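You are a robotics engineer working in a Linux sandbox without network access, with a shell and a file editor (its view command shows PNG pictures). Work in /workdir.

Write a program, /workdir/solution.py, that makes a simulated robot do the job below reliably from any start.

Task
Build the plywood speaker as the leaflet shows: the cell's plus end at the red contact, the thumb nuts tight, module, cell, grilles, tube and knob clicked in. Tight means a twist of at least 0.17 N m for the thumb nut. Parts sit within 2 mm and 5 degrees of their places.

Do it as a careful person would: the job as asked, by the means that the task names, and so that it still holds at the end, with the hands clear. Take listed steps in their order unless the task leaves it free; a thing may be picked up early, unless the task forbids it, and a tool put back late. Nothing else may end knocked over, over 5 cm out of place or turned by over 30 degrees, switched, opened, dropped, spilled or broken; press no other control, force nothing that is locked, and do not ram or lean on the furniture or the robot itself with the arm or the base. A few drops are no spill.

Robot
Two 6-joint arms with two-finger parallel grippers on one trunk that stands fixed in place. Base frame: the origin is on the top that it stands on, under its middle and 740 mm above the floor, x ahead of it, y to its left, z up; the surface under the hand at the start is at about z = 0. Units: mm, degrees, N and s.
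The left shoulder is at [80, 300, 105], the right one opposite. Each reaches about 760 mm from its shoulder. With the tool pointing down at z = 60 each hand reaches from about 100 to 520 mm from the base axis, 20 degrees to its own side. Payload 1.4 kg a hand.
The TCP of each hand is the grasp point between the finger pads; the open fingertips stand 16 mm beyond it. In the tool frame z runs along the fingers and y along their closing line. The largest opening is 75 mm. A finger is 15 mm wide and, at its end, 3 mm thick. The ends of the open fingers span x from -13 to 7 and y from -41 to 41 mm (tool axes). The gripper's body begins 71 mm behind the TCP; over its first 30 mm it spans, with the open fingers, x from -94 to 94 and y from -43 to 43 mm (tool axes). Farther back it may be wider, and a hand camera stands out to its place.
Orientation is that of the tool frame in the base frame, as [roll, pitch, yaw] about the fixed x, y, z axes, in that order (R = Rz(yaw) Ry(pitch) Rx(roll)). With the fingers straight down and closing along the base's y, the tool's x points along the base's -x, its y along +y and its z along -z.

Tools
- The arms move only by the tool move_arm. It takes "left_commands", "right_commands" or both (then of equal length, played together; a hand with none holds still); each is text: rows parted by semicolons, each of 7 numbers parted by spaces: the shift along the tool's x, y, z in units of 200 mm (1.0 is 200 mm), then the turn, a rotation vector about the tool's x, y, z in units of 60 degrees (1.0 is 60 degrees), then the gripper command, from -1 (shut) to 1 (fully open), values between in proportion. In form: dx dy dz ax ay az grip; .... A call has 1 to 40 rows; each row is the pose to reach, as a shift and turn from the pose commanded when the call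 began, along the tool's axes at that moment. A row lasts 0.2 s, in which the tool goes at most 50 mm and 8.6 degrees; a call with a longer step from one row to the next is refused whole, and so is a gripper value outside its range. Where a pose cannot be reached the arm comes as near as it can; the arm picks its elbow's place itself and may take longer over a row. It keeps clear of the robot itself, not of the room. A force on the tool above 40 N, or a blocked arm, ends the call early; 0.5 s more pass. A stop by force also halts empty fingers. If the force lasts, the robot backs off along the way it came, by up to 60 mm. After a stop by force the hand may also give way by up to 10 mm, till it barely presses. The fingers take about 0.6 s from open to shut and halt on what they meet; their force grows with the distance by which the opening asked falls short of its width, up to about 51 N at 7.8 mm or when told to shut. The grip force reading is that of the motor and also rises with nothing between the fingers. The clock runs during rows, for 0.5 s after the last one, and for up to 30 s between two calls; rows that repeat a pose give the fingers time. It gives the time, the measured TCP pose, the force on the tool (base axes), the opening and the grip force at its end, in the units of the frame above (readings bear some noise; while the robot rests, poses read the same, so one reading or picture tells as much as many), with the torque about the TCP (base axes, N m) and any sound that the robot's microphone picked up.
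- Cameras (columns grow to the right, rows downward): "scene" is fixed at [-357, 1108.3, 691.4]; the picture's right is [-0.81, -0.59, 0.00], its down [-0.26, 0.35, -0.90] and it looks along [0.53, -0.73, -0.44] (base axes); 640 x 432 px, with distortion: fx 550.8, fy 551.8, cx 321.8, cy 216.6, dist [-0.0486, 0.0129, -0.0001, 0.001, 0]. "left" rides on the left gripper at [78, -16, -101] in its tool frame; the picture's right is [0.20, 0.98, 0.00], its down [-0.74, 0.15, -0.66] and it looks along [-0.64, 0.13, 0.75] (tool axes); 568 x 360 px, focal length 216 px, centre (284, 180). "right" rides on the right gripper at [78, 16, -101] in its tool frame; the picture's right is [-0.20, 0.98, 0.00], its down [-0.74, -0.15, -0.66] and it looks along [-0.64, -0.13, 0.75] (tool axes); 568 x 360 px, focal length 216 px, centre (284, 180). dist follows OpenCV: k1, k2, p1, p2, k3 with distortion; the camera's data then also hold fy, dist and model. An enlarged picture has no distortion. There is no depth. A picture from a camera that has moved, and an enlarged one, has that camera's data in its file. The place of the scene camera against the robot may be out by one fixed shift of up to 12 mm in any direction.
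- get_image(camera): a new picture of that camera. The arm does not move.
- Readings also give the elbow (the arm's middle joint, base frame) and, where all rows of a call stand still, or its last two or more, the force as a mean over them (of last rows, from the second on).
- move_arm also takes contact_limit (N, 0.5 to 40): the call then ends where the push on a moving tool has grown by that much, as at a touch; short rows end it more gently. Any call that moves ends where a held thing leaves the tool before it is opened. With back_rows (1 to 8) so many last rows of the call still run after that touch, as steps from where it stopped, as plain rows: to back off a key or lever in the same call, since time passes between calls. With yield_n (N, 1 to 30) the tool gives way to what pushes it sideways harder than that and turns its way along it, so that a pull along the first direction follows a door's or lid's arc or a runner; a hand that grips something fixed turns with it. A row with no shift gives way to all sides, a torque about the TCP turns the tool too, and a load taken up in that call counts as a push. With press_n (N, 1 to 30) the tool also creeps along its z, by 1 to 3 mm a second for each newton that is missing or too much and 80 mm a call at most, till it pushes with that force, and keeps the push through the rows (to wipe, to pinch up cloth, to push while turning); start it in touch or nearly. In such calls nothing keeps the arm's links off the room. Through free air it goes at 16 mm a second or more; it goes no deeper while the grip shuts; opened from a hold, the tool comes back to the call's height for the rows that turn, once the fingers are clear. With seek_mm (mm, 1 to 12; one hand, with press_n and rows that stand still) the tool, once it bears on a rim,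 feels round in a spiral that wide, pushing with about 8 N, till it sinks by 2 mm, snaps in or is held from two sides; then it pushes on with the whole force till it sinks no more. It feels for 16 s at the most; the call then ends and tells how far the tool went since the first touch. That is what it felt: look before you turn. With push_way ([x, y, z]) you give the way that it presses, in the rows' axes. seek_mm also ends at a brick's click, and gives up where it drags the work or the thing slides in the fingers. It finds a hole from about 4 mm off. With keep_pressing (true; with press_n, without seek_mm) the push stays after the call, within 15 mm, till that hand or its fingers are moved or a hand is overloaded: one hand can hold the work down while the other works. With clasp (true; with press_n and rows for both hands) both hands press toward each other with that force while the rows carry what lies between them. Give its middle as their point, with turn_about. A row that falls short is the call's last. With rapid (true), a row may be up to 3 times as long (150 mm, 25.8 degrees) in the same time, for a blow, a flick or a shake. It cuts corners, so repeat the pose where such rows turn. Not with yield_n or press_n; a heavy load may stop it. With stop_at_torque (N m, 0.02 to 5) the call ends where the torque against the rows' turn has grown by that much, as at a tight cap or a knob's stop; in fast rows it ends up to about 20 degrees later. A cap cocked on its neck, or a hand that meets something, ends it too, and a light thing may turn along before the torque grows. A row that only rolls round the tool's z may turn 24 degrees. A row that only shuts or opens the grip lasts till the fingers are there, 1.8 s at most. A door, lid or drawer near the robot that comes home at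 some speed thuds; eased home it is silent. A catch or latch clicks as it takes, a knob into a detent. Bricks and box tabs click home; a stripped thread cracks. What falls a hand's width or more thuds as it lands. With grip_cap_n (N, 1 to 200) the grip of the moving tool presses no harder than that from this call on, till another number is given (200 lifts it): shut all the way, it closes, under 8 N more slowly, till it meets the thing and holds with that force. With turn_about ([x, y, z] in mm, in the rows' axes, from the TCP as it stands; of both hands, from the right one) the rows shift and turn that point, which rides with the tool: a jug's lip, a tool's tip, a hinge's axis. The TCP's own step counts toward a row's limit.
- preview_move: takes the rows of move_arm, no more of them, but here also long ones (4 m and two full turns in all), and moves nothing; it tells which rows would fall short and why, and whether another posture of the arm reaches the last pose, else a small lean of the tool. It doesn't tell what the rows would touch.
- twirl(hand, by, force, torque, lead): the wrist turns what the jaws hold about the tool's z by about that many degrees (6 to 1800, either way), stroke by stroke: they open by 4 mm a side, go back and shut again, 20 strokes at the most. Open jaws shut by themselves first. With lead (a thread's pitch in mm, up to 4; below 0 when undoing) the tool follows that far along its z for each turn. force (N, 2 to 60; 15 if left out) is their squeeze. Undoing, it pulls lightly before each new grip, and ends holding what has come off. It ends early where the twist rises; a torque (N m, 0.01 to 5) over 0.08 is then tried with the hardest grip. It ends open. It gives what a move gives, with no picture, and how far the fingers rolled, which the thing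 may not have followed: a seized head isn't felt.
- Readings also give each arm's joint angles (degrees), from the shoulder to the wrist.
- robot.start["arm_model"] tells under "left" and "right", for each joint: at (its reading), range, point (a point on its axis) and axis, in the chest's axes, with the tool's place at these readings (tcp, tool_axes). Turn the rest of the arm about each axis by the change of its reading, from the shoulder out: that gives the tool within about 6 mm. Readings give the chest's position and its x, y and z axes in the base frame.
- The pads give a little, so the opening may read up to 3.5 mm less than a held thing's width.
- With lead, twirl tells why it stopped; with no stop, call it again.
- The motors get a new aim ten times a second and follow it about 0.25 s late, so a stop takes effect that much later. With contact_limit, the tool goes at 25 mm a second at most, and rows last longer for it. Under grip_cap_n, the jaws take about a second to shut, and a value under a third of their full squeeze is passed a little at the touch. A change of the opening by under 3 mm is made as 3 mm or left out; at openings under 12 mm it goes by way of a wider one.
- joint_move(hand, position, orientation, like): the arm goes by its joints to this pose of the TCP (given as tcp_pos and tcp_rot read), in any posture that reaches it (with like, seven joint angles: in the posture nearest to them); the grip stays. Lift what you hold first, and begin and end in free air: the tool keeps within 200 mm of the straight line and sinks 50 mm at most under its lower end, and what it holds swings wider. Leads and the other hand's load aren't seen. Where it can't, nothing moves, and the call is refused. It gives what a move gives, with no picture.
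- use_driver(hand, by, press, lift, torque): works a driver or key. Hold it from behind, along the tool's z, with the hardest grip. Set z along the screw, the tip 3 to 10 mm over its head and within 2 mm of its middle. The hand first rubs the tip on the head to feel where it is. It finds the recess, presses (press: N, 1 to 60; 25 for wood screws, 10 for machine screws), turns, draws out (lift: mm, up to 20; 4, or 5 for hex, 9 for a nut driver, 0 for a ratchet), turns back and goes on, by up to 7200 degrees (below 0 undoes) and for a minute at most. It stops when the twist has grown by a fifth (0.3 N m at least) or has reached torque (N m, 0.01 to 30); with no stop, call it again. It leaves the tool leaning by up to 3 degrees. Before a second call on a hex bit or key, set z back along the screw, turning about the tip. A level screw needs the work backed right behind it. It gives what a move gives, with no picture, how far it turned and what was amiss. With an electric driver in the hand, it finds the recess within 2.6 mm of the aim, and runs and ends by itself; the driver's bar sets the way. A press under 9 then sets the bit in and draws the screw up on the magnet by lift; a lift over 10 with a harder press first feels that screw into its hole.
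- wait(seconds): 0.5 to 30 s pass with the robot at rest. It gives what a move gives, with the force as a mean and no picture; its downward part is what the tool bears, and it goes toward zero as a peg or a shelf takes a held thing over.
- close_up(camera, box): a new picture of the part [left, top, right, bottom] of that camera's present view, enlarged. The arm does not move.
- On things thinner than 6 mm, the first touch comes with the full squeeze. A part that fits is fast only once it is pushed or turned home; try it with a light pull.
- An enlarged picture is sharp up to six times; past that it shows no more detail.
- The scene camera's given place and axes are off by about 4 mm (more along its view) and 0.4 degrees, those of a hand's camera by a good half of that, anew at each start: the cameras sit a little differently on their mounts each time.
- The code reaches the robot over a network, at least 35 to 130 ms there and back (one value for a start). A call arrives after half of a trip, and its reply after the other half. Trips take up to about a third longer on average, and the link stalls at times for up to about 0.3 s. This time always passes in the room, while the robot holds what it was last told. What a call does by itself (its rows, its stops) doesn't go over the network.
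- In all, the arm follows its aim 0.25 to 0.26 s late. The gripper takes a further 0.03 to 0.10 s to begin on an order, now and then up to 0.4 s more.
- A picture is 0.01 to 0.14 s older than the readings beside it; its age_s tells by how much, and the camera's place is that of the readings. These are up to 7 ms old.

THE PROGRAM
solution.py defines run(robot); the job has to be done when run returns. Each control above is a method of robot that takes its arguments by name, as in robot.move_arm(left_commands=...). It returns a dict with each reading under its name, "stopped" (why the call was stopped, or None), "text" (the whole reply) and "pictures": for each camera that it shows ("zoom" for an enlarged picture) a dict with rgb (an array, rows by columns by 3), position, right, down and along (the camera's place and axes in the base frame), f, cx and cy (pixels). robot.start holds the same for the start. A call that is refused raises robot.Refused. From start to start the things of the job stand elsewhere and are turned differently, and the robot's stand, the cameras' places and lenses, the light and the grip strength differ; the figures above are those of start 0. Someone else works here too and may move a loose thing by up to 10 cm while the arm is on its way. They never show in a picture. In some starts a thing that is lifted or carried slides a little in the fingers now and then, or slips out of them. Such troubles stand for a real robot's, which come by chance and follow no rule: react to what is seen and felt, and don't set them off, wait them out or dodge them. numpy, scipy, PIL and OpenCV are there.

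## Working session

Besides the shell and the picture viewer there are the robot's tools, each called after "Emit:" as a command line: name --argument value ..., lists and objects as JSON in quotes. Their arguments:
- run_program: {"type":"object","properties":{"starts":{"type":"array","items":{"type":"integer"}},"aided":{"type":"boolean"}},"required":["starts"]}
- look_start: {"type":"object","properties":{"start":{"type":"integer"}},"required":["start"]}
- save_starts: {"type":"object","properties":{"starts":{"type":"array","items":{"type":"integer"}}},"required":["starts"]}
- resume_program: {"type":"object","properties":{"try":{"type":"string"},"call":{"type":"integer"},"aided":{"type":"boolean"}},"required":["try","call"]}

Start 0 reads:
t: 0.0
left_tcp_pos: [398.0, 294.2, 121.9]
left_tcp_rot: [-179.2, -0.7, -179.8]
left_ft_force: [-0.6, 0.7, 0.1]
left_moment: [-0.03, -0.03, 0.0]
left_finger_gap: 75.0
left_finger_force: 0.2
left_joint angles: [0.5, 25.4, 0.0, 74.3, 81.0, 89.2, 0.7]
left_elbow: [193.0, 298.8, 344.1]
right_tcp_pos: [399.3, -294.6, 128.7]
right_tcp_rot: [179.4, -0.9, 179.9]
right_ft_force: [0.8, -0.4, 0.0]
right_moment: [0.0, 0.0, -0.01]
right_finger_gap: 75.0
right_finger_force: 0.1
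right_joint angles: [0.5, 26.1, 0.0, 71.8, 83.0, 89.4, 0.7]
right_elbow: [196.0, -299.1, 341.9]
chest position: [0.0, 0.0, 105.0]
chest axes: [[1.0, 0.0, 0.0], [0.0, 1.0, 0.0], [0.0, 0.0, 1.0]]
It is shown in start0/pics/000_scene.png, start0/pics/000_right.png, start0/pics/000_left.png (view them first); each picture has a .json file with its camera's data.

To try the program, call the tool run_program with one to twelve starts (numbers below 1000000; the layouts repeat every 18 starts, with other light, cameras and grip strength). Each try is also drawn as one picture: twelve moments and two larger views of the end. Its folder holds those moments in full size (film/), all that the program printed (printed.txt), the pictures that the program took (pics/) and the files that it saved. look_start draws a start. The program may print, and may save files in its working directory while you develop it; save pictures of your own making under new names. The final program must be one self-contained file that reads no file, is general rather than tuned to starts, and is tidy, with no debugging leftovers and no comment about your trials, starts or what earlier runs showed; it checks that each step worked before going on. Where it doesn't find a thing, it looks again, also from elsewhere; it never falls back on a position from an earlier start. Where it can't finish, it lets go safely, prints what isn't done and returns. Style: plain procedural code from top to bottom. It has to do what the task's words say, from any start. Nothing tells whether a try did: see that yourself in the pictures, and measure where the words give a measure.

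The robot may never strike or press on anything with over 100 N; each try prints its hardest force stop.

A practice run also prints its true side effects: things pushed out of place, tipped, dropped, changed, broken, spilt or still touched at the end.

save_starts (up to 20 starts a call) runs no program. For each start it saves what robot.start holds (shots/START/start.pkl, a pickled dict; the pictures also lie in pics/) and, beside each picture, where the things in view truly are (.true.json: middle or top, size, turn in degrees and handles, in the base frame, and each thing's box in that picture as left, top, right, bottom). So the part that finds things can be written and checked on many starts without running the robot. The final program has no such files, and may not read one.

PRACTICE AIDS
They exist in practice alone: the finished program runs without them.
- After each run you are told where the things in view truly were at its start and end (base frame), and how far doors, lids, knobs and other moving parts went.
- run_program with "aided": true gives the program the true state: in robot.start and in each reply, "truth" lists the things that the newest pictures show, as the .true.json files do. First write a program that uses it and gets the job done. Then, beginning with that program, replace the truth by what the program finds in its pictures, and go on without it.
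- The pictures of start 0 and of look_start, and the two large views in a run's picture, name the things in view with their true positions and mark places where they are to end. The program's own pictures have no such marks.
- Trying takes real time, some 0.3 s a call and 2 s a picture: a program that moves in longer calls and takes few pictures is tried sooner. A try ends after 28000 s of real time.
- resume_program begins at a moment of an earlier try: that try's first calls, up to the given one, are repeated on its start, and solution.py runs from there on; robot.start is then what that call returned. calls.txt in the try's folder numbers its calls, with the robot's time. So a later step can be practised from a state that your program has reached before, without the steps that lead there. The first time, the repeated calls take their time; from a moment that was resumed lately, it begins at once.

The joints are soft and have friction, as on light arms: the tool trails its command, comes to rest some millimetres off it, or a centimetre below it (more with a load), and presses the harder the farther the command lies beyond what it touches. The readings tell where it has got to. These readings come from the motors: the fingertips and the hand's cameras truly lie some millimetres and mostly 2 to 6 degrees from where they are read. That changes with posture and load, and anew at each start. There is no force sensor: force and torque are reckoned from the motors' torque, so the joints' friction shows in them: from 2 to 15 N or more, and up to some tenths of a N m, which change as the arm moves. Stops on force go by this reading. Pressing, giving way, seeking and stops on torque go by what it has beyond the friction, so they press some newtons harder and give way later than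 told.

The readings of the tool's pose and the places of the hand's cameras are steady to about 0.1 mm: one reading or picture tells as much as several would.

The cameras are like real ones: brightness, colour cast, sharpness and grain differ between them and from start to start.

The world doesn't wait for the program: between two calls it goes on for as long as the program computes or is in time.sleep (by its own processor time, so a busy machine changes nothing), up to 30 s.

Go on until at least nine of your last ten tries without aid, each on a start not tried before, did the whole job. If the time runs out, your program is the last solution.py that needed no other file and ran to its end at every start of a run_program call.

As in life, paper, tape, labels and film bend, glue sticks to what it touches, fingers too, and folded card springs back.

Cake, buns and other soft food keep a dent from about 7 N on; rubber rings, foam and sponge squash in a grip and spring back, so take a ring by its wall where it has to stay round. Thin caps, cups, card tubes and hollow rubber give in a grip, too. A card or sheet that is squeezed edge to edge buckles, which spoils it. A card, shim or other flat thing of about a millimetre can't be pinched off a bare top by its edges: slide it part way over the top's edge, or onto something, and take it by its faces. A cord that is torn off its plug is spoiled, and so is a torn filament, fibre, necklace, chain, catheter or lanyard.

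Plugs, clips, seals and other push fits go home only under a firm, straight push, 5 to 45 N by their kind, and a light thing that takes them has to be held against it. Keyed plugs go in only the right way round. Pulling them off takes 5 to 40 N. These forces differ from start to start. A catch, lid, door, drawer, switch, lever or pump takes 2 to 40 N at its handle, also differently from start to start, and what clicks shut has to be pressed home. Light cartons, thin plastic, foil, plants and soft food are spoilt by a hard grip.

```bash
cd /workdir; ls -laR . | head -50; cat start0/pics/*.json; nproc; free -g; python3 -V; pip list 2>/dev/null
```

```text
.:
total 16
drwxr-xr-x  4 agent agent 4096 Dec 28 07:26 .
drwxr-xr-x 22 root  root  4096 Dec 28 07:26 ..
drwxr-xr-x  2 agent agent 4096 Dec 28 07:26 pics
drwxr-xr-x  3 agent agent 4096 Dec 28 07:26 start0

./pics:
total 8
drwxr-xr-x 2 agent agent 4096 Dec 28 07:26 .
drwxr-xr-x 4 agent agent 4096 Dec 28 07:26 ..

./start0:
total 12
drwxr-xr-x 3 agent agent 4096 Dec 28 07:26 .
drwxr-xr-x 4 agent agent 4096 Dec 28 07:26 ..
drwxr-xr-x 2 agent agent 4096 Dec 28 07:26 pics

./start0/pics:
total 940
drwxr-xr-x 2 agent agent   4096 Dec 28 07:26 .
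drwxr-xr-x 3 agent agent   4096 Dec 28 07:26 ..
-rw-r--r-- 1 agent agent    195 Jan  1  1970 000_left.json
-rw-r--r-- 1 agent agent 301059 Jan  1  1970 000_left.png
-rw-r--r-- 1 agent agent    196 Jan  1  1970 000_right.json
-rw-r--r-- 1 agent agent 245874 Jan  1  1970 000_right.png
-rw-r--r-- 1 agent agent    275 Jan  1  1970 000_scene.json
-rw-r--r-- 1 agent agent 387079 Jan  1  1970 000_scene.png
{"position": [320.6, 278.8, 224.0], "right": [-0.2065, 0.9784, -0.011], "down": [0.7469, 0.1649, 0.6442], "along": [0.6321, 0.1249, -0.7648], "f": 216.0, "cx": 284.0, "cy": 180.0, "age_s": 0.021}{"position": [322.3, -278.5, 229.6], "right": [0.2058, 0.9786, 0.0066], "down": [0.7496, -0.1621, 0.6417], "along": [0.629, -0.1271, -0.7669], "f": 216.0, "cx": 284.0, "cy": 180.0, "age_s": 0.033}{"position": [-357.0, 1108.3, 691.4], "right": [-0.8102, -0.5861, 0.0], "down": [-0.2561, 0.354, -0.8995], "along": [0.5272, -0.7288, -0.4369], "f": 550.8, "cx": 321.8, "cy": 216.6, "fy": 551.8, "dist": [-0.0486, 0.0129, -0.0001, 0.001, 0], "model": "radial", "age_s": 0.029}2
               total        used        free      shared  buff/cache   available
Mem:               3           0           3           0           0           3
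Swap:              0           0           0
Python 3.13.15
```

View /workdir/start0/pics/000_scene.png

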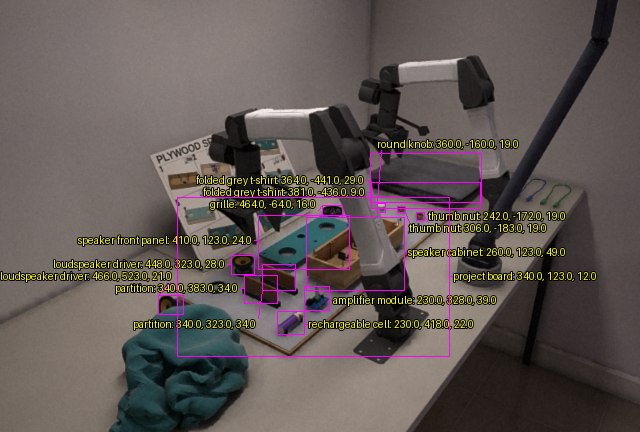

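View /workdir/start0/pics/000_left.png

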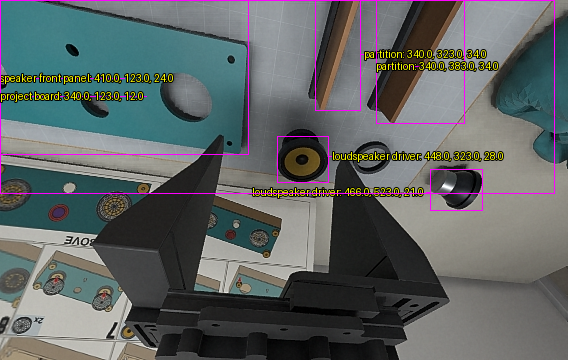

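View /workdir/start0/pics/000_right.png

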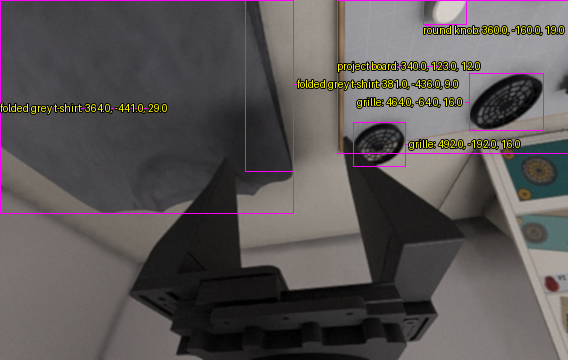

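Emit:
save_starts --starts '[0,1,2,3,4,5,6,7,8,9,10,11,12,13,14,15,16,17]'

```text
shots/0: start.pkl, pics/000_scene.true.json, pics/000_right.true.json, pics/000_left.true.json
shots/1: start.pkl, pics/000_scene.true.json, pics/000_right.true.json, pics/000_left.true.json
shots/2: start.pkl, pics/000_scene.true.json, pics/000_right.true.json, pics/000_left.true.json
shots/3: start.pkl, pics/000_scene.true.json, pics/000_right.true.json, pics/000_left.true.json
shots/4: start.pkl, pics/000_scene.true.json, pics/000_right.true.json, pics/000_left.true.json
shots/5: start.pkl, pics/000_scene.true.json, pics/000_right.true.json, pics/000_left.true.json
shots/6: start.pkl, pics/000_scene.true.json, pics/000_right.true.json, pics/000_left.true.json
shots/7: start.pkl, pics/000_scene.true.json, pics/000_right.true.json, pics/000_left.true.json
shots/8: start.pkl, pics/000_scene.true.json, pics/000_right.true.json, pics/000_left.true.json
shots/9: start.pkl, pics/000_scene.true.json, pics/000_right.true.json, pics/000_left.true.json
shots/10: start.pkl, pics/000_scene.true.json, pics/000_right.true.json, pics/000_left.true.json
shots/11: start.pkl, pics/000_scene.true.json, pics/000_right.true.json, pics/000_left.true.json
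shots/12: start.pkl, pics/000_scene.true.json, pics/000_right.true.json, pics/000_left.true.json
shots/13: start.pkl, pics/000_scene.true.json, pics/000_right.true.json, pics/000_left.true.json
shots/14: start.pkl, pics/000_scene.true.json, pics/000_right.true.json, pics/000_left.true.json
shots/15: start.pkl, pics/000_scene.true.json, pics/000_right.true.json, pics/000_left.true.json
shots/16: start.pkl, pics/000_scene.true.json, pics/000_right.true.json, pics/000_left.true.json
shots/17: start.pkl, pics/000_scene.true.json, pics/000_right.true.json, pics/000_left.true.json
```

Emit:
look_start --start 1

```text
t: 0.0
left_tcp_pos: [397.6, 293.9, 114.0]
left_tcp_rot: [-179.4, -0.7, -179.7]
left_ft_force: [0.0, -0.6, 0.3]
left_moment: [-0.01, -0.02, -0.04]
left_finger_gap: 75.0
left_finger_force: 0.1
left_joint angles: [0.6, 25.2, 0.0, 76.4, 79.1, 89.4, 0.9]
left_elbow: [192.0, 299.0, 344.0]
right_tcp_pos: [398.3, -295.3, 121.7]
right_tcp_rot: [179.5, -1.2, 179.6]
right_ft_force: [-0.5, 1.1, -0.1]
right_moment: [-0.04, -0.01, 0.0]
right_finger_gap: 75.0
right_finger_force: 0.1
right_joint angles: [0.5, 26.0, 0.0, 73.5, 81.7, 89.5, 0.8]
right_elbow: [195.9, -299.0, 341.9]
chest position: [0.1, 0.1, 105.0]
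chest axes: [[1.0, 0.0, 0.0], [0.0, 1.0, 0.0], [0.0, 0.0, 1.0]]
pictures: runs/002_start1/pics/000_scene.png, runs/002_start1/pics/000_right.png, runs/002_start1/pics/000_left.png
```

```bash
cd /workdir; ls -R shots/0; cat shots/0/pics/000_scene.true.json; echo; cat shots/0/pics/000_left.true.json; echo; cat shots/0/pics/000_right.true.json; python3 -c "
import pickle,pprint
d=pickle.load(open('shots/0/start.pkl','rb'))
for k,v in d.items():
    if k=='pictures':
        for c,p in v.items(): print(c,{a:(b if a!='rgb' else b.shape) for a,b in p.items()})
    else: print(k,v)
"; python3 -c "import cv2,scipy,numpy,PIL;print(cv2.__version__,scipy.__version__,numpy.__version__,PIL.__version__)"; python3 -c "import matplotlib"; python3 -c "import torch"; python3 -c "import sklearn"; which gcc g++ cc
```

```text
shots/0:
pics
start.pkl

shots/0/pics:
000_left.json
000_left.png
000_left.true.json
000_right.json
000_right.png
000_right.true.json
000_scene.json
000_scene.png
000_scene.true.json
{"time_s": 0.0, "things": [{"name": "speaker cabinet", "centre": [260.0, 123.0, 49.0], "size": [270.0, 104.0, 75.0], "yaw": -90.0, "tilt": 0, "foot_top_z": [11.0, 86.0], "box": [306, 217, 404, 290]}, {"name": "speaker front panel", "centre": [410.0, 123.0, 24.0], "size": [270.0, 104.0, 5.0], "yaw": -90.0, "tilt": 0, "foot_top_z": [21.0, 26.0], "box": [258, 215, 349, 269]}, {"name": "partition", "centre": [340.0, 323.0, 34.0], "size": [4.0, 91.0, 46.0], "yaw": -90.0, "tilt": 0, "foot_top_z": [11.0, 57.0], "box": [262, 264, 295, 290]}, {"name": "loudspeaker driver", "centre": [448.0, 323.0, 28.0], "size": [52.0, 52.0, 34.0], "yaw": -90.0, "tilt": 0, "foot_top_z": [11.0, 45.0], "box": [231, 255, 254, 274]}, {"name": "partition", "centre": [340.0, 383.0, 34.0], "size": [4.0, 91.0, 46.0], "yaw":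 -90.0, "tilt": 0, "foot_top_z": [11.0, 57.0], "box": [244, 275, 277, 303]}, {"name": "loudspeaker driver", "centre": [466.0, 523.0, 21.0], "size": [52.0, 52.0, 34.0], "yaw": 174.0, "tilt": 69, "foot_top_z": [-16.0, 57.0], "box": [158, 295, 183, 314]}, {"name": "amplifier module", "centre": [230.0, 328.0, 39.0], "size": [48.0, 32.0, 40.0], "yaw": -90.0, "tilt": 0, "foot_top_z": [19.0, 59.0], "box": [304, 286, 329, 310]}, {"name": "rechargeable cell", "centre": [230.0, 418.0, 22.0], "size": [65.0, 18.0, 18.0], "yaw": -90.0, "tilt": 0, "foot_top_z": [13.0, 31.0], "box": [277, 311, 304, 334]}, {"name": "thumb nut", "centre": [242.0, -172.0, 19.0], "size": [22.0, 22.0, 15.0], "yaw": -127.0, "tilt": 0, "foot_top_z": [11.0, 26.0], "box": [416, 212, 424, 220]}, {"name": "thumb nut", "centre": [306.0, -183.0, 19.0], "size": [22.0, 22.0, 15.0], "yaw": -146.0, "tilt": 0, "foot_top_z": [11.0, 26.0], "box": [397, 206, 405, 212]}, {"name": "grille", "centre": [464.0, -64.0, 16.0], "size": [59.0, 59.0, 10.0], "yaw": -161.0, "tilt": 0, "foot_top_z": [11.0, 21.0], "box": [322, 205, 342, 217]}, {"name": "grille", "centre": [492.0, -192.0, 16.0], "size": [59.0, 59.0, 10.0], "yaw": 109.0, "tilt": 0, "foot_top_z": [11.0, 21.0]}, {"name": "round knob", "centre": [360.0, -160.0, 19.0], "size": [22.0, 22.0, 16.0], "yaw": 16.0, "tilt": 0, "foot_top_z": [11.0, 28.0], "box": [377, 203, 385, 212]}, {"name": "folded grey t-shirt", "centre": [364.0, -441.0, 29.0], "size": [286.0, 372.0, 20.0], "yaw": -89.0, "tilt": 0, "foot_top_z": [20.0, 39.0], "box": [370, 153, 481, 202]}, {"name": "folded grey t-shirt", "centre": [381.0, -436.0, 9.0], "size": [286.0, 372.0, 20.0], "yaw": -91.0, "tilt": 0, "foot_top_z": [-4.0, 22.0], "box": [371, 182, 480, 208]}, {"name": "project board", "centre": [340.0, 123.0,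 12.0], "size": [720.0, 320.0, 24.0], "yaw": -90.0, "tilt": 0, "foot_top_z": [0.0, 24.0], "box": [177, 197, 449, 356]}]}
{"time_s": 0.0, "things": [{"name": "speaker cabinet", "centre": [260.0, 123.0, 49.0], "size": [270.0, 104.0, 75.0], "yaw": -90.0, "tilt": 0, "foot_top_z": [11.0, 86.0]}, {"name": "speaker front panel", "centre": [410.0, 123.0, 24.0], "size": [270.0, 104.0, 5.0], "yaw": -90.0, "tilt": 0, "foot_top_z": [21.0, 26.0], "box": [0, 0, 248, 154]}, {"name": "partition", "centre": [340.0, 323.0, 34.0], "size": [4.0, 91.0, 46.0], "yaw": -90.0, "tilt": 0, "foot_top_z": [11.0, 57.0], "box": [315, 0, 360, 110]}, {"name": "loudspeaker driver", "centre": [448.0, 323.0, 28.0], "size": [52.0, 52.0, 34.0], "yaw": -90.0, "tilt": 0, "foot_top_z": [11.0, 45.0], "box": [277, 136, 328, 182]}, {"name": "partition", "centre": [340.0, 383.0, 34.0], "size": [4.0, 91.0, 46.0], "yaw": -90.0, "tilt": 0, "foot_top_z": [11.0, 57.0], "box": [376, 0, 464, 123]}, {"name": "loudspeaker driver", "centre": [466.0, 523.0, 21.0], "size": [52.0, 52.0, 34.0], "yaw": 174.0, "tilt": 69, "foot_top_z": [-16.0, 57.0], "box": [430, 169, 482, 210]}, {"name": "amplifier module", "centre": [230.0, 328.0, 39.0], "size": [48.0, 32.0, 40.0], "yaw": -90.0, "tilt": 0, "foot_top_z": [19.0, 59.0]}, {"name": "rechargeable cell", "centre": [230.0, 418.0, 22.0], "size": [65.0, 18.0, 18.0], "yaw": -90.0, "tilt": 0, "foot_top_z": [13.0, 31.0]}, {"name": "thumb nut", "centre": [242.0, -172.0, 19.0], "size": [22.0, 22.0, 15.0], "yaw": -127.0, "tilt": 0, "foot_top_z": [11.0, 26.0]}, {"name": "thumb nut", "centre": [306.0, -183.0, 19.0], "size": [22.0, 22.0, 15.0], "yaw": -146.0, "tilt": 0, "foot_top_z": [11.0, 26.0]}, {"name": "grille", "centre": [464.0, -64.0, 16.0], "size": [59.0, 59.0, 10.0], "yaw": -161.0, "tilt":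 0, "foot_top_z": [11.0, 21.0]}, {"name": "grille", "centre": [492.0, -192.0, 16.0], "size": [59.0, 59.0, 10.0], "yaw": 109.0, "tilt": 0, "foot_top_z": [11.0, 21.0]}, {"name": "round knob", "centre": [360.0, -160.0, 19.0], "size": [22.0, 22.0, 16.0], "yaw": 16.0, "tilt": 0, "foot_top_z": [11.0, 28.0]}, {"name": "folded grey t-shirt", "centre": [364.0, -441.0, 29.0], "size": [286.0, 372.0, 20.0], "yaw": -89.0, "tilt": 0, "foot_top_z": [20.0, 39.0]}, {"name": "folded grey t-shirt", "centre": [381.0, -436.0, 9.0], "size": [286.0, 372.0, 20.0], "yaw": -91.0, "tilt": 0, "foot_top_z": [-4.0, 22.0]}, {"name": "project board", "centre": [340.0, 123.0, 12.0], "size": [720.0, 320.0, 24.0], "yaw": -90.0, "tilt": 0, "foot_top_z": [0.0, 24.0], "box": [0, 0, 554, 193]}]}
{"time_s": 0.0, "things": [{"name": "speaker cabinet", "centre": [260.0, 123.0, 49.0], "size": [270.0, 104.0, 75.0], "yaw": -90.0, "tilt": 0, "foot_top_z": [11.0, 86.0]}, {"name": "speaker front panel", "centre": [410.0, 123.0, 24.0], "size": [270.0, 104.0, 5.0], "yaw": -90.0, "tilt": 0, "foot_top_z": [21.0, 26.0]}, {"name": "partition", "centre": [340.0, 323.0, 34.0], "size": [4.0, 91.0, 46.0], "yaw": -90.0, "tilt": 0, "foot_top_z": [11.0, 57.0]}, {"name": "loudspeaker driver", "centre": [448.0, 323.0, 28.0], "size": [52.0, 52.0, 34.0], "yaw": -90.0, "tilt": 0, "foot_top_z": [11.0, 45.0]}, {"name": "partition", "centre": [340.0, 383.0, 34.0], "size": [4.0, 91.0, 46.0], "yaw": -90.0, "tilt": 0, "foot_top_z": [11.0, 57.0]}, {"name": "loudspeaker driver", "centre": [466.0, 523.0, 21.0], "size": [52.0, 52.0, 34.0], "yaw": 174.0, "tilt": 69, "foot_top_z": [-16.0, 57.0]}, {"name": "amplifier module", "centre": [230.0, 328.0, 39.0], "size": [48.0, 32.0, 40.0], "yaw": -90.0, "tilt": 0, "foot_top_z": [19.0, 59.0]}, {"name": "rechargeable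 cell", "centre": [230.0, 418.0, 22.0], "size": [65.0, 18.0, 18.0], "yaw": -90.0, "tilt": 0, "foot_top_z": [13.0, 31.0]}, {"name": "thumb nut", "centre": [242.0, -172.0, 19.0], "size": [22.0, 22.0, 15.0], "yaw": -127.0, "tilt": 0, "foot_top_z": [11.0, 26.0]}, {"name": "thumb nut", "centre": [306.0, -183.0, 19.0], "size": [22.0, 22.0, 15.0], "yaw": -146.0, "tilt": 0, "foot_top_z": [11.0, 26.0]}, {"name": "grille", "centre": [464.0, -64.0, 16.0], "size": [59.0, 59.0, 10.0], "yaw": -161.0, "tilt": 0, "foot_top_z": [11.0, 21.0], "box": [469, 73, 543, 130]}, {"name": "grille", "centre": [492.0, -192.0, 16.0], "size": [59.0, 59.0, 10.0], "yaw": 109.0, "tilt": 0, "foot_top_z": [11.0, 21.0], "box": [353, 122, 405, 166]}, {"name": "round knob", "centre": [360.0, -160.0, 19.0], "size": [22.0, 22.0, 16.0], "yaw": 16.0, "tilt": 0, "foot_top_z": [11.0, 28.0], "box": [423, 0, 466, 24]}, {"name": "folded grey t-shirt", "centre": [364.0, -441.0, 29.0], "size": [286.0, 372.0, 20.0], "yaw": -89.0, "tilt": 0, "foot_top_z": [20.0, 39.0], "box": [0, 0, 293, 213]}, {"name": "folded grey t-shirt", "centre": [381.0, -436.0, 9.0], "size": [286.0, 372.0, 20.0], "yaw": -91.0, "tilt": 0, "foot_top_z": [-4.0, 22.0], "box": [245, 0, 293, 171]}, {"name": "project board", "centre": [340.0, 123.0, 12.0], "size": [720.0, 320.0, 24.0], "yaw": -90.0, "tilt": 0, "foot_top_z": [0.0, 24.0], "box": [337, 0, 568, 153]}]}stopped None
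text t: 0.0
left_tcp_pos: [398.0, 294.2, 121.9]
left_tcp_rot: [-179.2, -0.7, -179.8]
left_ft_force: [-0.6, 0.7, 0.1]
left_moment: [-0.03, -0.03, 0.0]
left_finger_gap: 75.0
left_finger_force: 0.2
left_joint angles: [0.5, 25.4, 0.0, 74.3, 81.0, 89.2, 0.7]
left_elbow: [193.0, 298.8, 344.1]
right_tcp_pos: [399.3, -294.6, 128.7]
right_tcp_rot: [179.4, -0.9, 179.9]
right_ft_force: [0.8, -0.4, 0.0]
right_moment: [0.0, 0.0, -0.01]
right_finger_gap: 75.0
right_finger_force: 0.1
right_joint angles: [0.5, 26.1, 0.0, 71.8, 83.0, 89.4, 0.7]
right_elbow: [196.0, -299.1, 341.9]
chest position: [0.0, 0.0, 105.0]
chest axes: [[1.0, 0.0, 0.0], [0.0, 1.0, 0.0], [0.0, 0.0, 1.0]]
t 0.0
left_tcp_pos [398.0, 294.2, 121.9]
left_tcp_rot [-179.2, -0.7, -179.8]
left_ft_force [-0.6, 0.7, 0.1]
left_moment [-0.03, -0.03, 0.0]
left_finger_gap 75.0
left_finger_force 0.2
left_joint angles [0.5, 25.4, 0.0, 74.3, 81.0, 89.2, 0.7]
left_elbow [193.0, 298.8, 344.1]
right_tcp_pos [399.3, -294.6, 128.7]
right_tcp_rot [179.4, -0.9, 179.9]
right_ft_force [0.8, -0.4, 0.0]
right_moment [0.0, 0.0, -0.01]
right_finger_gap 75.0
right_finger_force 0.1
right_joint angles [0.5, 26.1, 0.0, 71.8, 83.0, 89.4, 0.7]
right_elbow [196.0, -299.1, 341.9]
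chest position [0.0, 0.0, 105.0]
chest axes [[1.0, 0.0, 0.0], [0.0, 1.0, 0.0], [0.0, 0.0, 1.0]]
scene {'position': array([-357. , 1108.3,  691.4]), 'right': array([-0.8102, -0.5861,  0.    ]), 'down': array([-0.2561,  0.354 , -0.8995]), 'along': array([ 0.5272, -0.7288, -0.4369]), 'f': 550.8, 'cx': 321.8, 'cy': 216.6, 'fy': 551.8, 'dist': array([-0.0486,  0.0129, -0.0001,  0.001 ,  0.    ]), 'model': 'radial', 'age_s': 0.029, 'rgb': (432, 640, 3)}
right {'position': array([ 322.3, -278.5,  229.6]), 'right': array([0.2058, 0.9786, 0.0066]), 'down': array([ 0.7496, -0.1621,  0.6417]), 'along': array([ 0.629 , -0.1271, -0.7669]), 'f': 216.0, 'cx': 284.0, 'cy': 180.0, 'age_s': 0.033, 'rgb': (360, 568, 3)}
left {'position': array([320.6, 278.8, 224. ]), 'right': array([-0.2065,  0.9784, -0.011 ]), 'down': array([0.7469, 0.1649, 0.6442]), 'along': array([ 0.6321,  0.1249, -0.7648]), 'f': 216.0, 'cx': 284.0, 'cy': 180.0, 'age_s': 0.021, 'rgb': (360, 568, 3)}
arm_model {'left': {'at': [0.49, 25.38, 0.0, 74.26, 81.03, 89.19, 0.73], 'range': [[-148.0, 173.0], [-88.0, 118.0], [0.0, 0.0], [2.0, 175.0], [-88.0, 88.0], [2.0, 178.0], [-118.0, 118.0]], 'point': [[60.0, 300.0, -40.9], [80.0, 299.8, 0.0], [80.0, 299.8, 0.0], [193.2, 298.8, 238.5], [444.8, 296.7, 256.6], [483.4, 296.4, 182.2], [443.5, 296.2, 147.4]], 'axis': [[0.0, 0.0, -1.0], [0.0086, 1.0, 0.0], [0.0, 0.0, 0.0], [0.0086, 1.0, 0.0], [0.0086, 1.0, 0.0], [0.9999, -0.0086, -0.0118], [0.0119, 0.014, 0.9998]], 'slides': [False, False, False, False, False, False, False], 'tcp': [397.9, 294.2, 16.9], 'tool_axes': [[-0.9999, -0.0041, 0.012], [-0.0043, 0.9999, -0.0139], [-0.0119, -0.014, -0.9998]]}, 'right': {'at': [0.52, 26.05, 0.0, 71.84, 83.01, 89.37, 0.65], 'range': [[-148.0, 173.0], [-88.0, 118.0], [0.0, 0.0], [2.0, 175.0], [-88.0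, 88.0], [2.0, 178.0], [-118.0, 118.0]], 'point': [[60.0, -300.0, -40.9], [80.0, -299.8, 0.0], [80.0, -299.8, 0.0], [195.9, -298.7, 237.2], [446.8, -296.5, 263.0], [485.2, -296.2, 188.4], [445.1, -296.1, 153.7]], 'axis': [[0.0, 0.0, 1.0], [-0.009, 1.0, 0.0], [0.0, 0.0, 0.0], [-0.009, 1.0, 0.0], [-0.009, 1.0, 0.0], [-0.9998, -0.009, 0.0157], [-0.0158, 0.0108, -0.9998]], 'slides': [False, False, False, False, False, False, False], 'tcp': [399.1, -294.6, 23.5], 'tool_axes': [[-0.9999, 0.0023, 0.0158], [0.0025, 0.9999, 0.0108], [-0.0158, 0.0108, -0.9998]]}}
4.12.0 1.16.1 2.3.5 12.3.0Traceback (most recent call last):
  File "<string>", line 1, in <module>
    import matplotlib
ModuleNotFoundError: No module named 'matplotlib'
Traceback (most recent call last):
  File "<string>", line 1, in <module>
    import torch
ModuleNotFoundError: No module named 'torch'
Traceback (most recent call last):
  File "<string>", line 1, in <module>
    import sklearn
ModuleNotFoundError: No module named 'sklearn'
which: no gcc in (/usr/local/sbin:/usr/local/bin:/usr/sbin:/usr/bin:/sbin:/bin)
which: no g++ in (/usr/local/sbin:/usr/local/bin:/usr/sbin:/usr/bin:/sbin:/bin)
which: no cc in (/usr/local/sbin:/usr/local/bin:/usr/sbin:/usr/bin:/sbin:/bin)
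```

View /workdir/runs/002_start1/pics/000_scene.png

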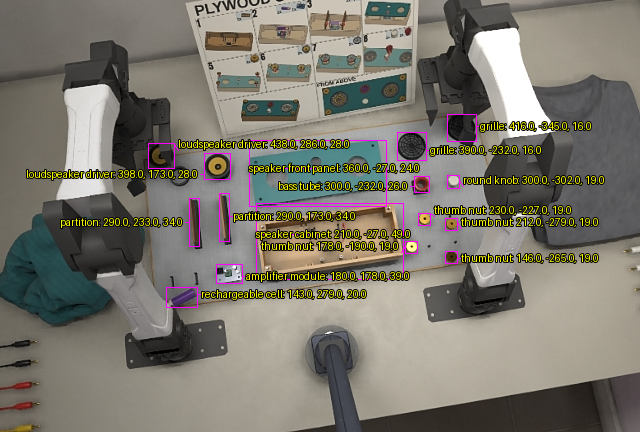

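```bash
cd /workdir; mkdir -p dev v; cat > dev/mont.py <<'E'
import cv2,numpy as np,sys
def mont(ims,cols,out,scale=1):
    h=max(i.shape[0] for i in ims); w=max(i.shape[1] for i in ims)
    rows=(len(ims)+cols-1)//cols
    M=np.zeros((rows*h,cols*w,3),np.uint8)
    for k,i in enumerate(ims):
        M[k//cols*h:k//cols*h+i.shape[0],k%cols*w:k%cols*w+i.shape[1]]=i
    if scale!=1: M=cv2.resize(M,None,fx=scale,fy=scale,interpolation=cv2.INTER_AREA if scale<1 else cv2.INTER_CUBIC)
    cv2.imwrite(out,M)
if __name__=='__main__':
    out=sys.argv[1]; cols=int(sys.argv[2]); sc=float(sys.argv[3])
    ims=[]
    for f in sys.argv[4:]:
        i=cv2.imread(f); cv2.putText(i,f[-28:],(3,12),0,0.45,(0,255,255),1); ims.append(i)
    mont(ims,cols,out,sc)
E
python3 dev/mont.py v/a.png 3 1 shots/{0,1,2,3,4,5,6,7,8}/pics/000_scene.png;python3 dev/mont.py v/b.png 3 1 shots/{9,10,11,12,13,14,15,16,17}/pics/000_scene.png
python3 - <<'E'
import json
for s in range(18):
    d=json.load(open(f'shots/{s}/pics/000_scene.true.json'))
    c=json.load(open(f'shots/{s}/pics/000_scene.json'))
    print('---',s,c['position'],c['f'])
    for t in d['things']:
        print('  ',t['name'],t['centre'],t['size'],t['yaw'],t['tilt'])
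E
```

```text
--- 0 [-357.0, 1108.3, 691.4] 550.8
   speaker cabinet [260.0, 123.0, 49.0] [270.0, 104.0, 75.0] -90.0 0
   speaker front panel [410.0, 123.0, 24.0] [270.0, 104.0, 5.0] -90.0 0
   partition [340.0, 323.0, 34.0] [4.0, 91.0, 46.0] -90.0 0
   loudspeaker driver [448.0, 323.0, 28.0] [52.0, 52.0, 34.0] -90.0 0
   partition [340.0, 383.0, 34.0] [4.0, 91.0, 46.0] -90.0 0
   loudspeaker driver [466.0, 523.0, 21.0] [52.0, 52.0, 34.0] 174.0 69
   amplifier module [230.0, 328.0, 39.0] [48.0, 32.0, 40.0] -90.0 0
   rechargeable cell [230.0, 418.0, 22.0] [65.0, 18.0, 18.0] -90.0 0
   thumb nut [242.0, -172.0, 19.0] [22.0, 22.0, 15.0] -127.0 0
   thumb nut [306.0, -183.0, 19.0] [22.0, 22.0, 15.0] -146.0 0
   grille [464.0, -64.0, 16.0] [59.0, 59.0, 10.0] -161.0 0
   grille [492.0, -192.0, 16.0] [59.0, 59.0, 10.0] 109.0 0
   round knob [360.0, -160.0, 19.0] [22.0, 22.0, 16.0] 16.0 0
   folded grey t-shirt [364.0, -441.0, 29.0] [286.0, 372.0, 20.0] -89.0 0
   folded grey t-shirt [381.0, -436.0, 9.0] [286.0, 372.0, 20.0] -91.0 0
   project board [340.0, 123.0, 12.0] [720.0, 320.0, 24.0] -90.0 0
--- 1 [15.1, 23.1, 1073.6] 535.2
   speaker cabinet [210.0, -27.0, 49.0] [270.0, 104.0, 75.0] -90.0 0
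   speaker front panel [360.0, -27.0, 24.0] [270.0, 104.0, 5.0] -90.0 0
   partition [290.0, 173.0, 34.0] [4.0, 91.0, 46.0] -90.0 0
   loudspeaker driver [398.0, 173.0, 28.0] [52.0, 52.0, 34.0] -90.0 0
   partition [290.0, 233.0, 34.0] [4.0, 91.0, 46.0] -90.0 0
   loudspeaker driver [438.0, 286.0, 28.0] [52.0, 52.0, 34.0] -133.0 0
   amplifier module [180.0, 178.0, 39.0] [48.0, 32.0, 40.0] -90.0 0
   rechargeable cell [143.0, 279.0, 20.0] [65.0, 18.0, 18.0] 110.0 0
   thumb nut [178.0, -190.0, 19.0] [22.0, 22.0, 15.0] 67.0 0
   thumb nut [230.0, -227.0, 19.0] [22.0, 22.0, 15.0] -90.0 0
   thumb nut [146.0, -265.0, 19.0] [22.0, 22.0, 15.0] 126.0 0
   thumb nut [212.0, -279.0, 19.0] [22.0, 22.0, 15.0] -180.0 0
   grille [390.0, -232.0, 16.0] [59.0, 59.0, 10.0] -90.0 0
   grille [416.0, -345.0, 16.0] [59.0, 59.0, 10.0] 65.0 0
   bass tube [300.0, -232.0, 26.0] [30.0, 30.0, 30.0] -90.0 0
   round knob [300.0, -302.0, 19.0] [22.0, 22.0, 16.0] -90.0 0
--- 2 [-22.1, -151.5, 1030.7] 484.7
   speaker cabinet [210.0, 23.0, 49.0] [270.0, 104.0, 75.0] -90.0 0
   speaker front panel [360.0, 23.0, 24.0] [270.0, 104.0, 5.0] -90.0 0
   partition [290.0, 223.0, 34.0] [4.0, 91.0, 46.0] -90.0 0
   loudspeaker driver [398.0, 223.0, 28.0] [52.0, 52.0, 34.0] -90.0 0
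   partition [290.0, 283.0, 34.0] [4.0, 91.0, 46.0] -90.0 0
   loudspeaker driver [405.0, 419.0, 20.0] [52.0, 52.0, 34.0] -179.0 70
   amplifier module [180.0, 228.0, 39.0] [48.0, 32.0, 40.0] -90.0 0
   rechargeable cell [180.0, 318.0, 22.0] [65.0, 18.0, 18.0] -90.0 0
   thumb nut [148.0, -193.0, 19.0] [22.0, 22.0, 15.0] 126.0 0
   thumb nut [226.0, -154.0, 19.0] [22.0, 22.0, 15.0] -113.0 0
   thumb nut [144.0, -236.0, 19.0] [22.0, 22.0, 15.0] -80.0 0
   thumb nut [199.0, -236.0, 19.0] [22.0, 22.0, 15.0] 50.0 0
   grille [390.0, -182.0, 16.0] [59.0, 59.0, 10.0] -90.0 0
   grille [371.0, -270.0, 16.0] [59.0, 59.0, 10.0] -171.0 0
   bass tube [319.0, -207.0, 26.0] [30.0, 30.0, 30.0] 2.0 0
   round knob [300.0, -252.0, 19.0] [22.0, 22.0, 16.0] -90.0 0
--- 3 [37.6, 80.4, 1112.6] 550.8
   speaker cabinet [260.0, -30.0, 49.0] [270.0, 104.0, 75.0] -90.0 0
   speaker front panel [410.0, -29.0, 24.0] [270.0, 104.0, 5.0] -90.0 0
   partition [340.0, 170.0, 34.0] [4.0, 91.0, 46.0] -90.0 0
   loudspeaker driver [448.0, 171.0, 28.0] [52.0, 52.0, 34.0] -90.0 0
   partition [339.0, 230.0, 34.0] [4.0, 91.0, 46.0] -90.0 0
   loudspeaker driver [488.0, 369.0, 21.0] [52.0, 52.0, 34.0] 11.0 69
   amplifier module [230.0, 175.0, 39.0] [48.0, 32.0, 40.0] -90.0 0
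   rechargeable cell [191.0, 269.0, 20.0] [65.0, 18.0, 18.0] 123.0 0
   thumb nut [226.0, -230.0, 19.0] [22.0, 22.0, 15.0] -90.0 0
   thumb nut [281.0, -230.0, 19.0] [22.0, 22.0, 15.0] -90.0 0
   thumb nut [213.0, -324.0, 19.0] [22.0, 22.0, 15.0] 78.0 0
   thumb nut [290.0, -336.0, 19.0] [22.0, 22.0, 15.0] -94.0 0
   grille [437.0, -212.0, 16.0] [59.0, 59.0, 10.0] 81.0 0
   grille [508.0, -358.0, 14.0] [59.0, 59.0, 10.0] -137.0 19
   bass tube [351.0, -235.0, 26.0] [30.0, 30.0, 30.0] -90.0 0
   round knob [352.0, -305.0, 19.0] [22.0, 22.0, 16.0] -90.0 0
--- 4 [-49.2, -10.5, 1031.3] 521.5
   speaker cabinet [209.0, -40.0, 49.0] [270.0, 104.0, 75.0] -122.0 0
   speaker front panel [410.0, -27.0, 24.0] [270.0, 104.0, 5.0] -90.0 0
   partition [340.0, 173.0, 34.0] [4.0, 91.0, 46.0] -90.0 0
   loudspeaker driver [448.0, 173.0, 28.0] [52.0, 52.0, 34.0] -90.0 0
   partition [340.0, 233.0, 34.0] [4.0, 91.0, 46.0] -90.0 0
   loudspeaker driver [401.0, 278.0, 28.0] [52.0, 52.0, 34.0] 103.0 0
   amplifier module [230.0, 178.0, 39.0] [48.0, 32.0, 40.0] -90.0 0
   rechargeable cell [230.0, 268.0, 22.0] [65.0, 18.0, 18.0] -90.0 0
   thumb nut [202.0, -239.0, 19.0] [22.0, 22.0, 15.0] -26.0 0
   thumb nut [280.0, -227.0, 19.0] [22.0, 22.0, 15.0] -90.0 0
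   thumb nut [216.0, -304.0, 19.0] [22.0, 22.0, 15.0] -45.0 0
   thumb nut [263.0, -337.0, 19.0] [22.0, 22.0, 15.0] 96.0 0
   grille [440.0, -232.0, 16.0] [59.0, 59.0, 10.0] -90.0 0
   grille [440.0, -322.0, 16.0] [59.0, 59.0, 10.0] -90.0 0
   bass tube [350.0, -232.0, 26.0] [30.0, 30.0, 30.0] -90.0 0
   round knob [350.0, -302.0, 19.0] [22.0, 22.0, 16.0] -90.0 0
--- 5 [-241.2, 642.2, 1224.2] 550.8
   speaker cabinet [206.0, 70.0, 44.0] [270.0, 104.0, 75.0] 47.0 3
   speaker front panel [410.0, 73.0, 24.0] [270.0, 104.0, 5.0] -90.0 0
   partition [340.0, 273.0, 34.0] [4.0, 91.0, 46.0] -90.0 0
   loudspeaker driver [448.0, 273.0, 28.0] [52.0, 52.0, 34.0] -90.0 0
   partition [340.0, 333.0, 34.0] [4.0, 91.0, 46.0] -90.0 0
   loudspeaker driver [474.0, 420.0, 28.0] [52.0, 52.0, 34.0] 172.0 0
   amplifier module [230.0, 278.0, 39.0] [48.0, 32.0, 40.0] -90.0 0
   rechargeable cell [230.0, 368.0, 22.0] [65.0, 18.0, 18.0] -90.0 0
   thumb nut [196.0, -105.0, 19.0] [22.0, 22.0, 15.0] 159.0 0
   thumb nut [264.0, -104.0, 19.0] [22.0, 22.0, 15.0] -6.0 0
   thumb nut [242.0, -165.0, 19.0] [22.0, 22.0, 15.0] 92.0 0
   thumb nut [273.0, -216.0, 19.0] [22.0, 22.0, 15.0] 127.0 0
   grille [440.0, -132.0, 16.0] [59.0, 59.0, 10.0] -90.0 0
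   grille [469.0, -239.0, 16.0] [59.0, 59.0, 10.0] 14.0 0
   bass tube [350.0, -132.0, 26.0] [30.0, 30.0, 30.0] -90.0 0
   round knob [360.0, -216.0, 19.0] [22.0, 22.0, 16.0] 43.0 0
--- 6 [-86.7, 328.5, 944.2] 505.8
   speaker cabinet [223.0, -81.0, 49.0] [270.0, 104.0, 75.0] -67.0 0
   speaker front panel [410.0, -77.0, 24.0] [270.0, 104.0, 5.0] -90.0 0
   partition [340.0, 123.0, 34.0] [4.0, 91.0, 46.0] -90.0 0
   loudspeaker driver [448.0, 123.0, 28.0] [52.0, 52.0, 34.0] -90.0 0
   partition [340.0, 183.0, 34.0] [4.0, 91.0, 46.0] -90.0 0
   loudspeaker driver [533.0, 280.0, 20.0] [52.0, 52.0, 34.0] 115.0 68
   amplifier module [230.0, 128.0, 39.0] [48.0, 32.0, 40.0] -90.0 0
   rechargeable cell [227.0, 230.0, 20.0] [65.0, 18.0, 18.0] -177.0 0
   thumb nut [225.0, -277.0, 19.0] [22.0, 22.0, 15.0] -90.0 0
   thumb nut [307.0, -286.0, 19.0] [22.0, 22.0, 15.0] 178.0 0
   thumb nut [200.0, -324.0, 19.0] [22.0, 22.0, 15.0] -30.0 0
   thumb nut [265.0, -365.0, 19.0] [22.0, 22.0, 15.0] -57.0 0
   grille [440.0, -282.0, 16.0] [59.0, 59.0, 10.0] -90.0 0
   grille [444.0, -399.0, 16.0] [59.0, 59.0, 10.0] 56.0 0
   bass tube [350.0, -282.0, 26.0] [30.0, 30.0, 30.0] -90.0 0
   round knob [346.0, -392.0, 19.0] [22.0, 22.0, 16.0] -113.0 0
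--- 7 [-233.7, 803.6, 1030.4] 550.8
   speaker cabinet [223.0, -5.0, 49.0] [270.0, 104.0, 75.0] 100.0 0
   speaker front panel [410.0, -27.0, 24.0] [270.0, 104.0, 5.0] -90.0 0
   partition [340.0, 173.0, 34.0] [4.0, 91.0, 46.0] -90.0 0
   loudspeaker driver [448.0, 173.0, 28.0] [52.0, 52.0, 34.0] -90.0 0
   partition [340.0, 233.0, 34.0] [4.0, 91.0, 46.0] -90.0 0
   loudspeaker driver [421.0, 291.0, 28.0] [52.0, 52.0, 34.0] 51.0 0
   rechargeable cell [192.0, 262.0, 20.0] [65.0, 18.0, 18.0] -64.0 0
   thumb nut [216.0, -218.0, 19.0] [22.0, 22.0, 15.0] -56.0 0
   thumb nut [296.0, -213.0, 19.0] [22.0, 22.0, 15.0] -60.0 0
   thumb nut [212.0, -344.0, 19.0] [22.0, 22.0, 15.0] 84.0 0
   thumb nut [248.0, -298.0, 19.0] [22.0, 22.0, 15.0] -40.0 0
   grille [440.0, -232.0, 16.0] [59.0, 59.0, 10.0] -90.0 0
   grille [507.0, -333.0, 14.0] [59.0, 59.0, 10.0] -144.0 18
   bass tube [350.0, -232.0, 26.0] [30.0, 30.0, 30.0] -90.0 0
   round knob [350.0, -302.0, 19.0] [22.0, 22.0, 16.0] -90.0 0Traceback (most recent call last):
  File "<stdin>", line 7, in <module>
KeyError: 'size'
```

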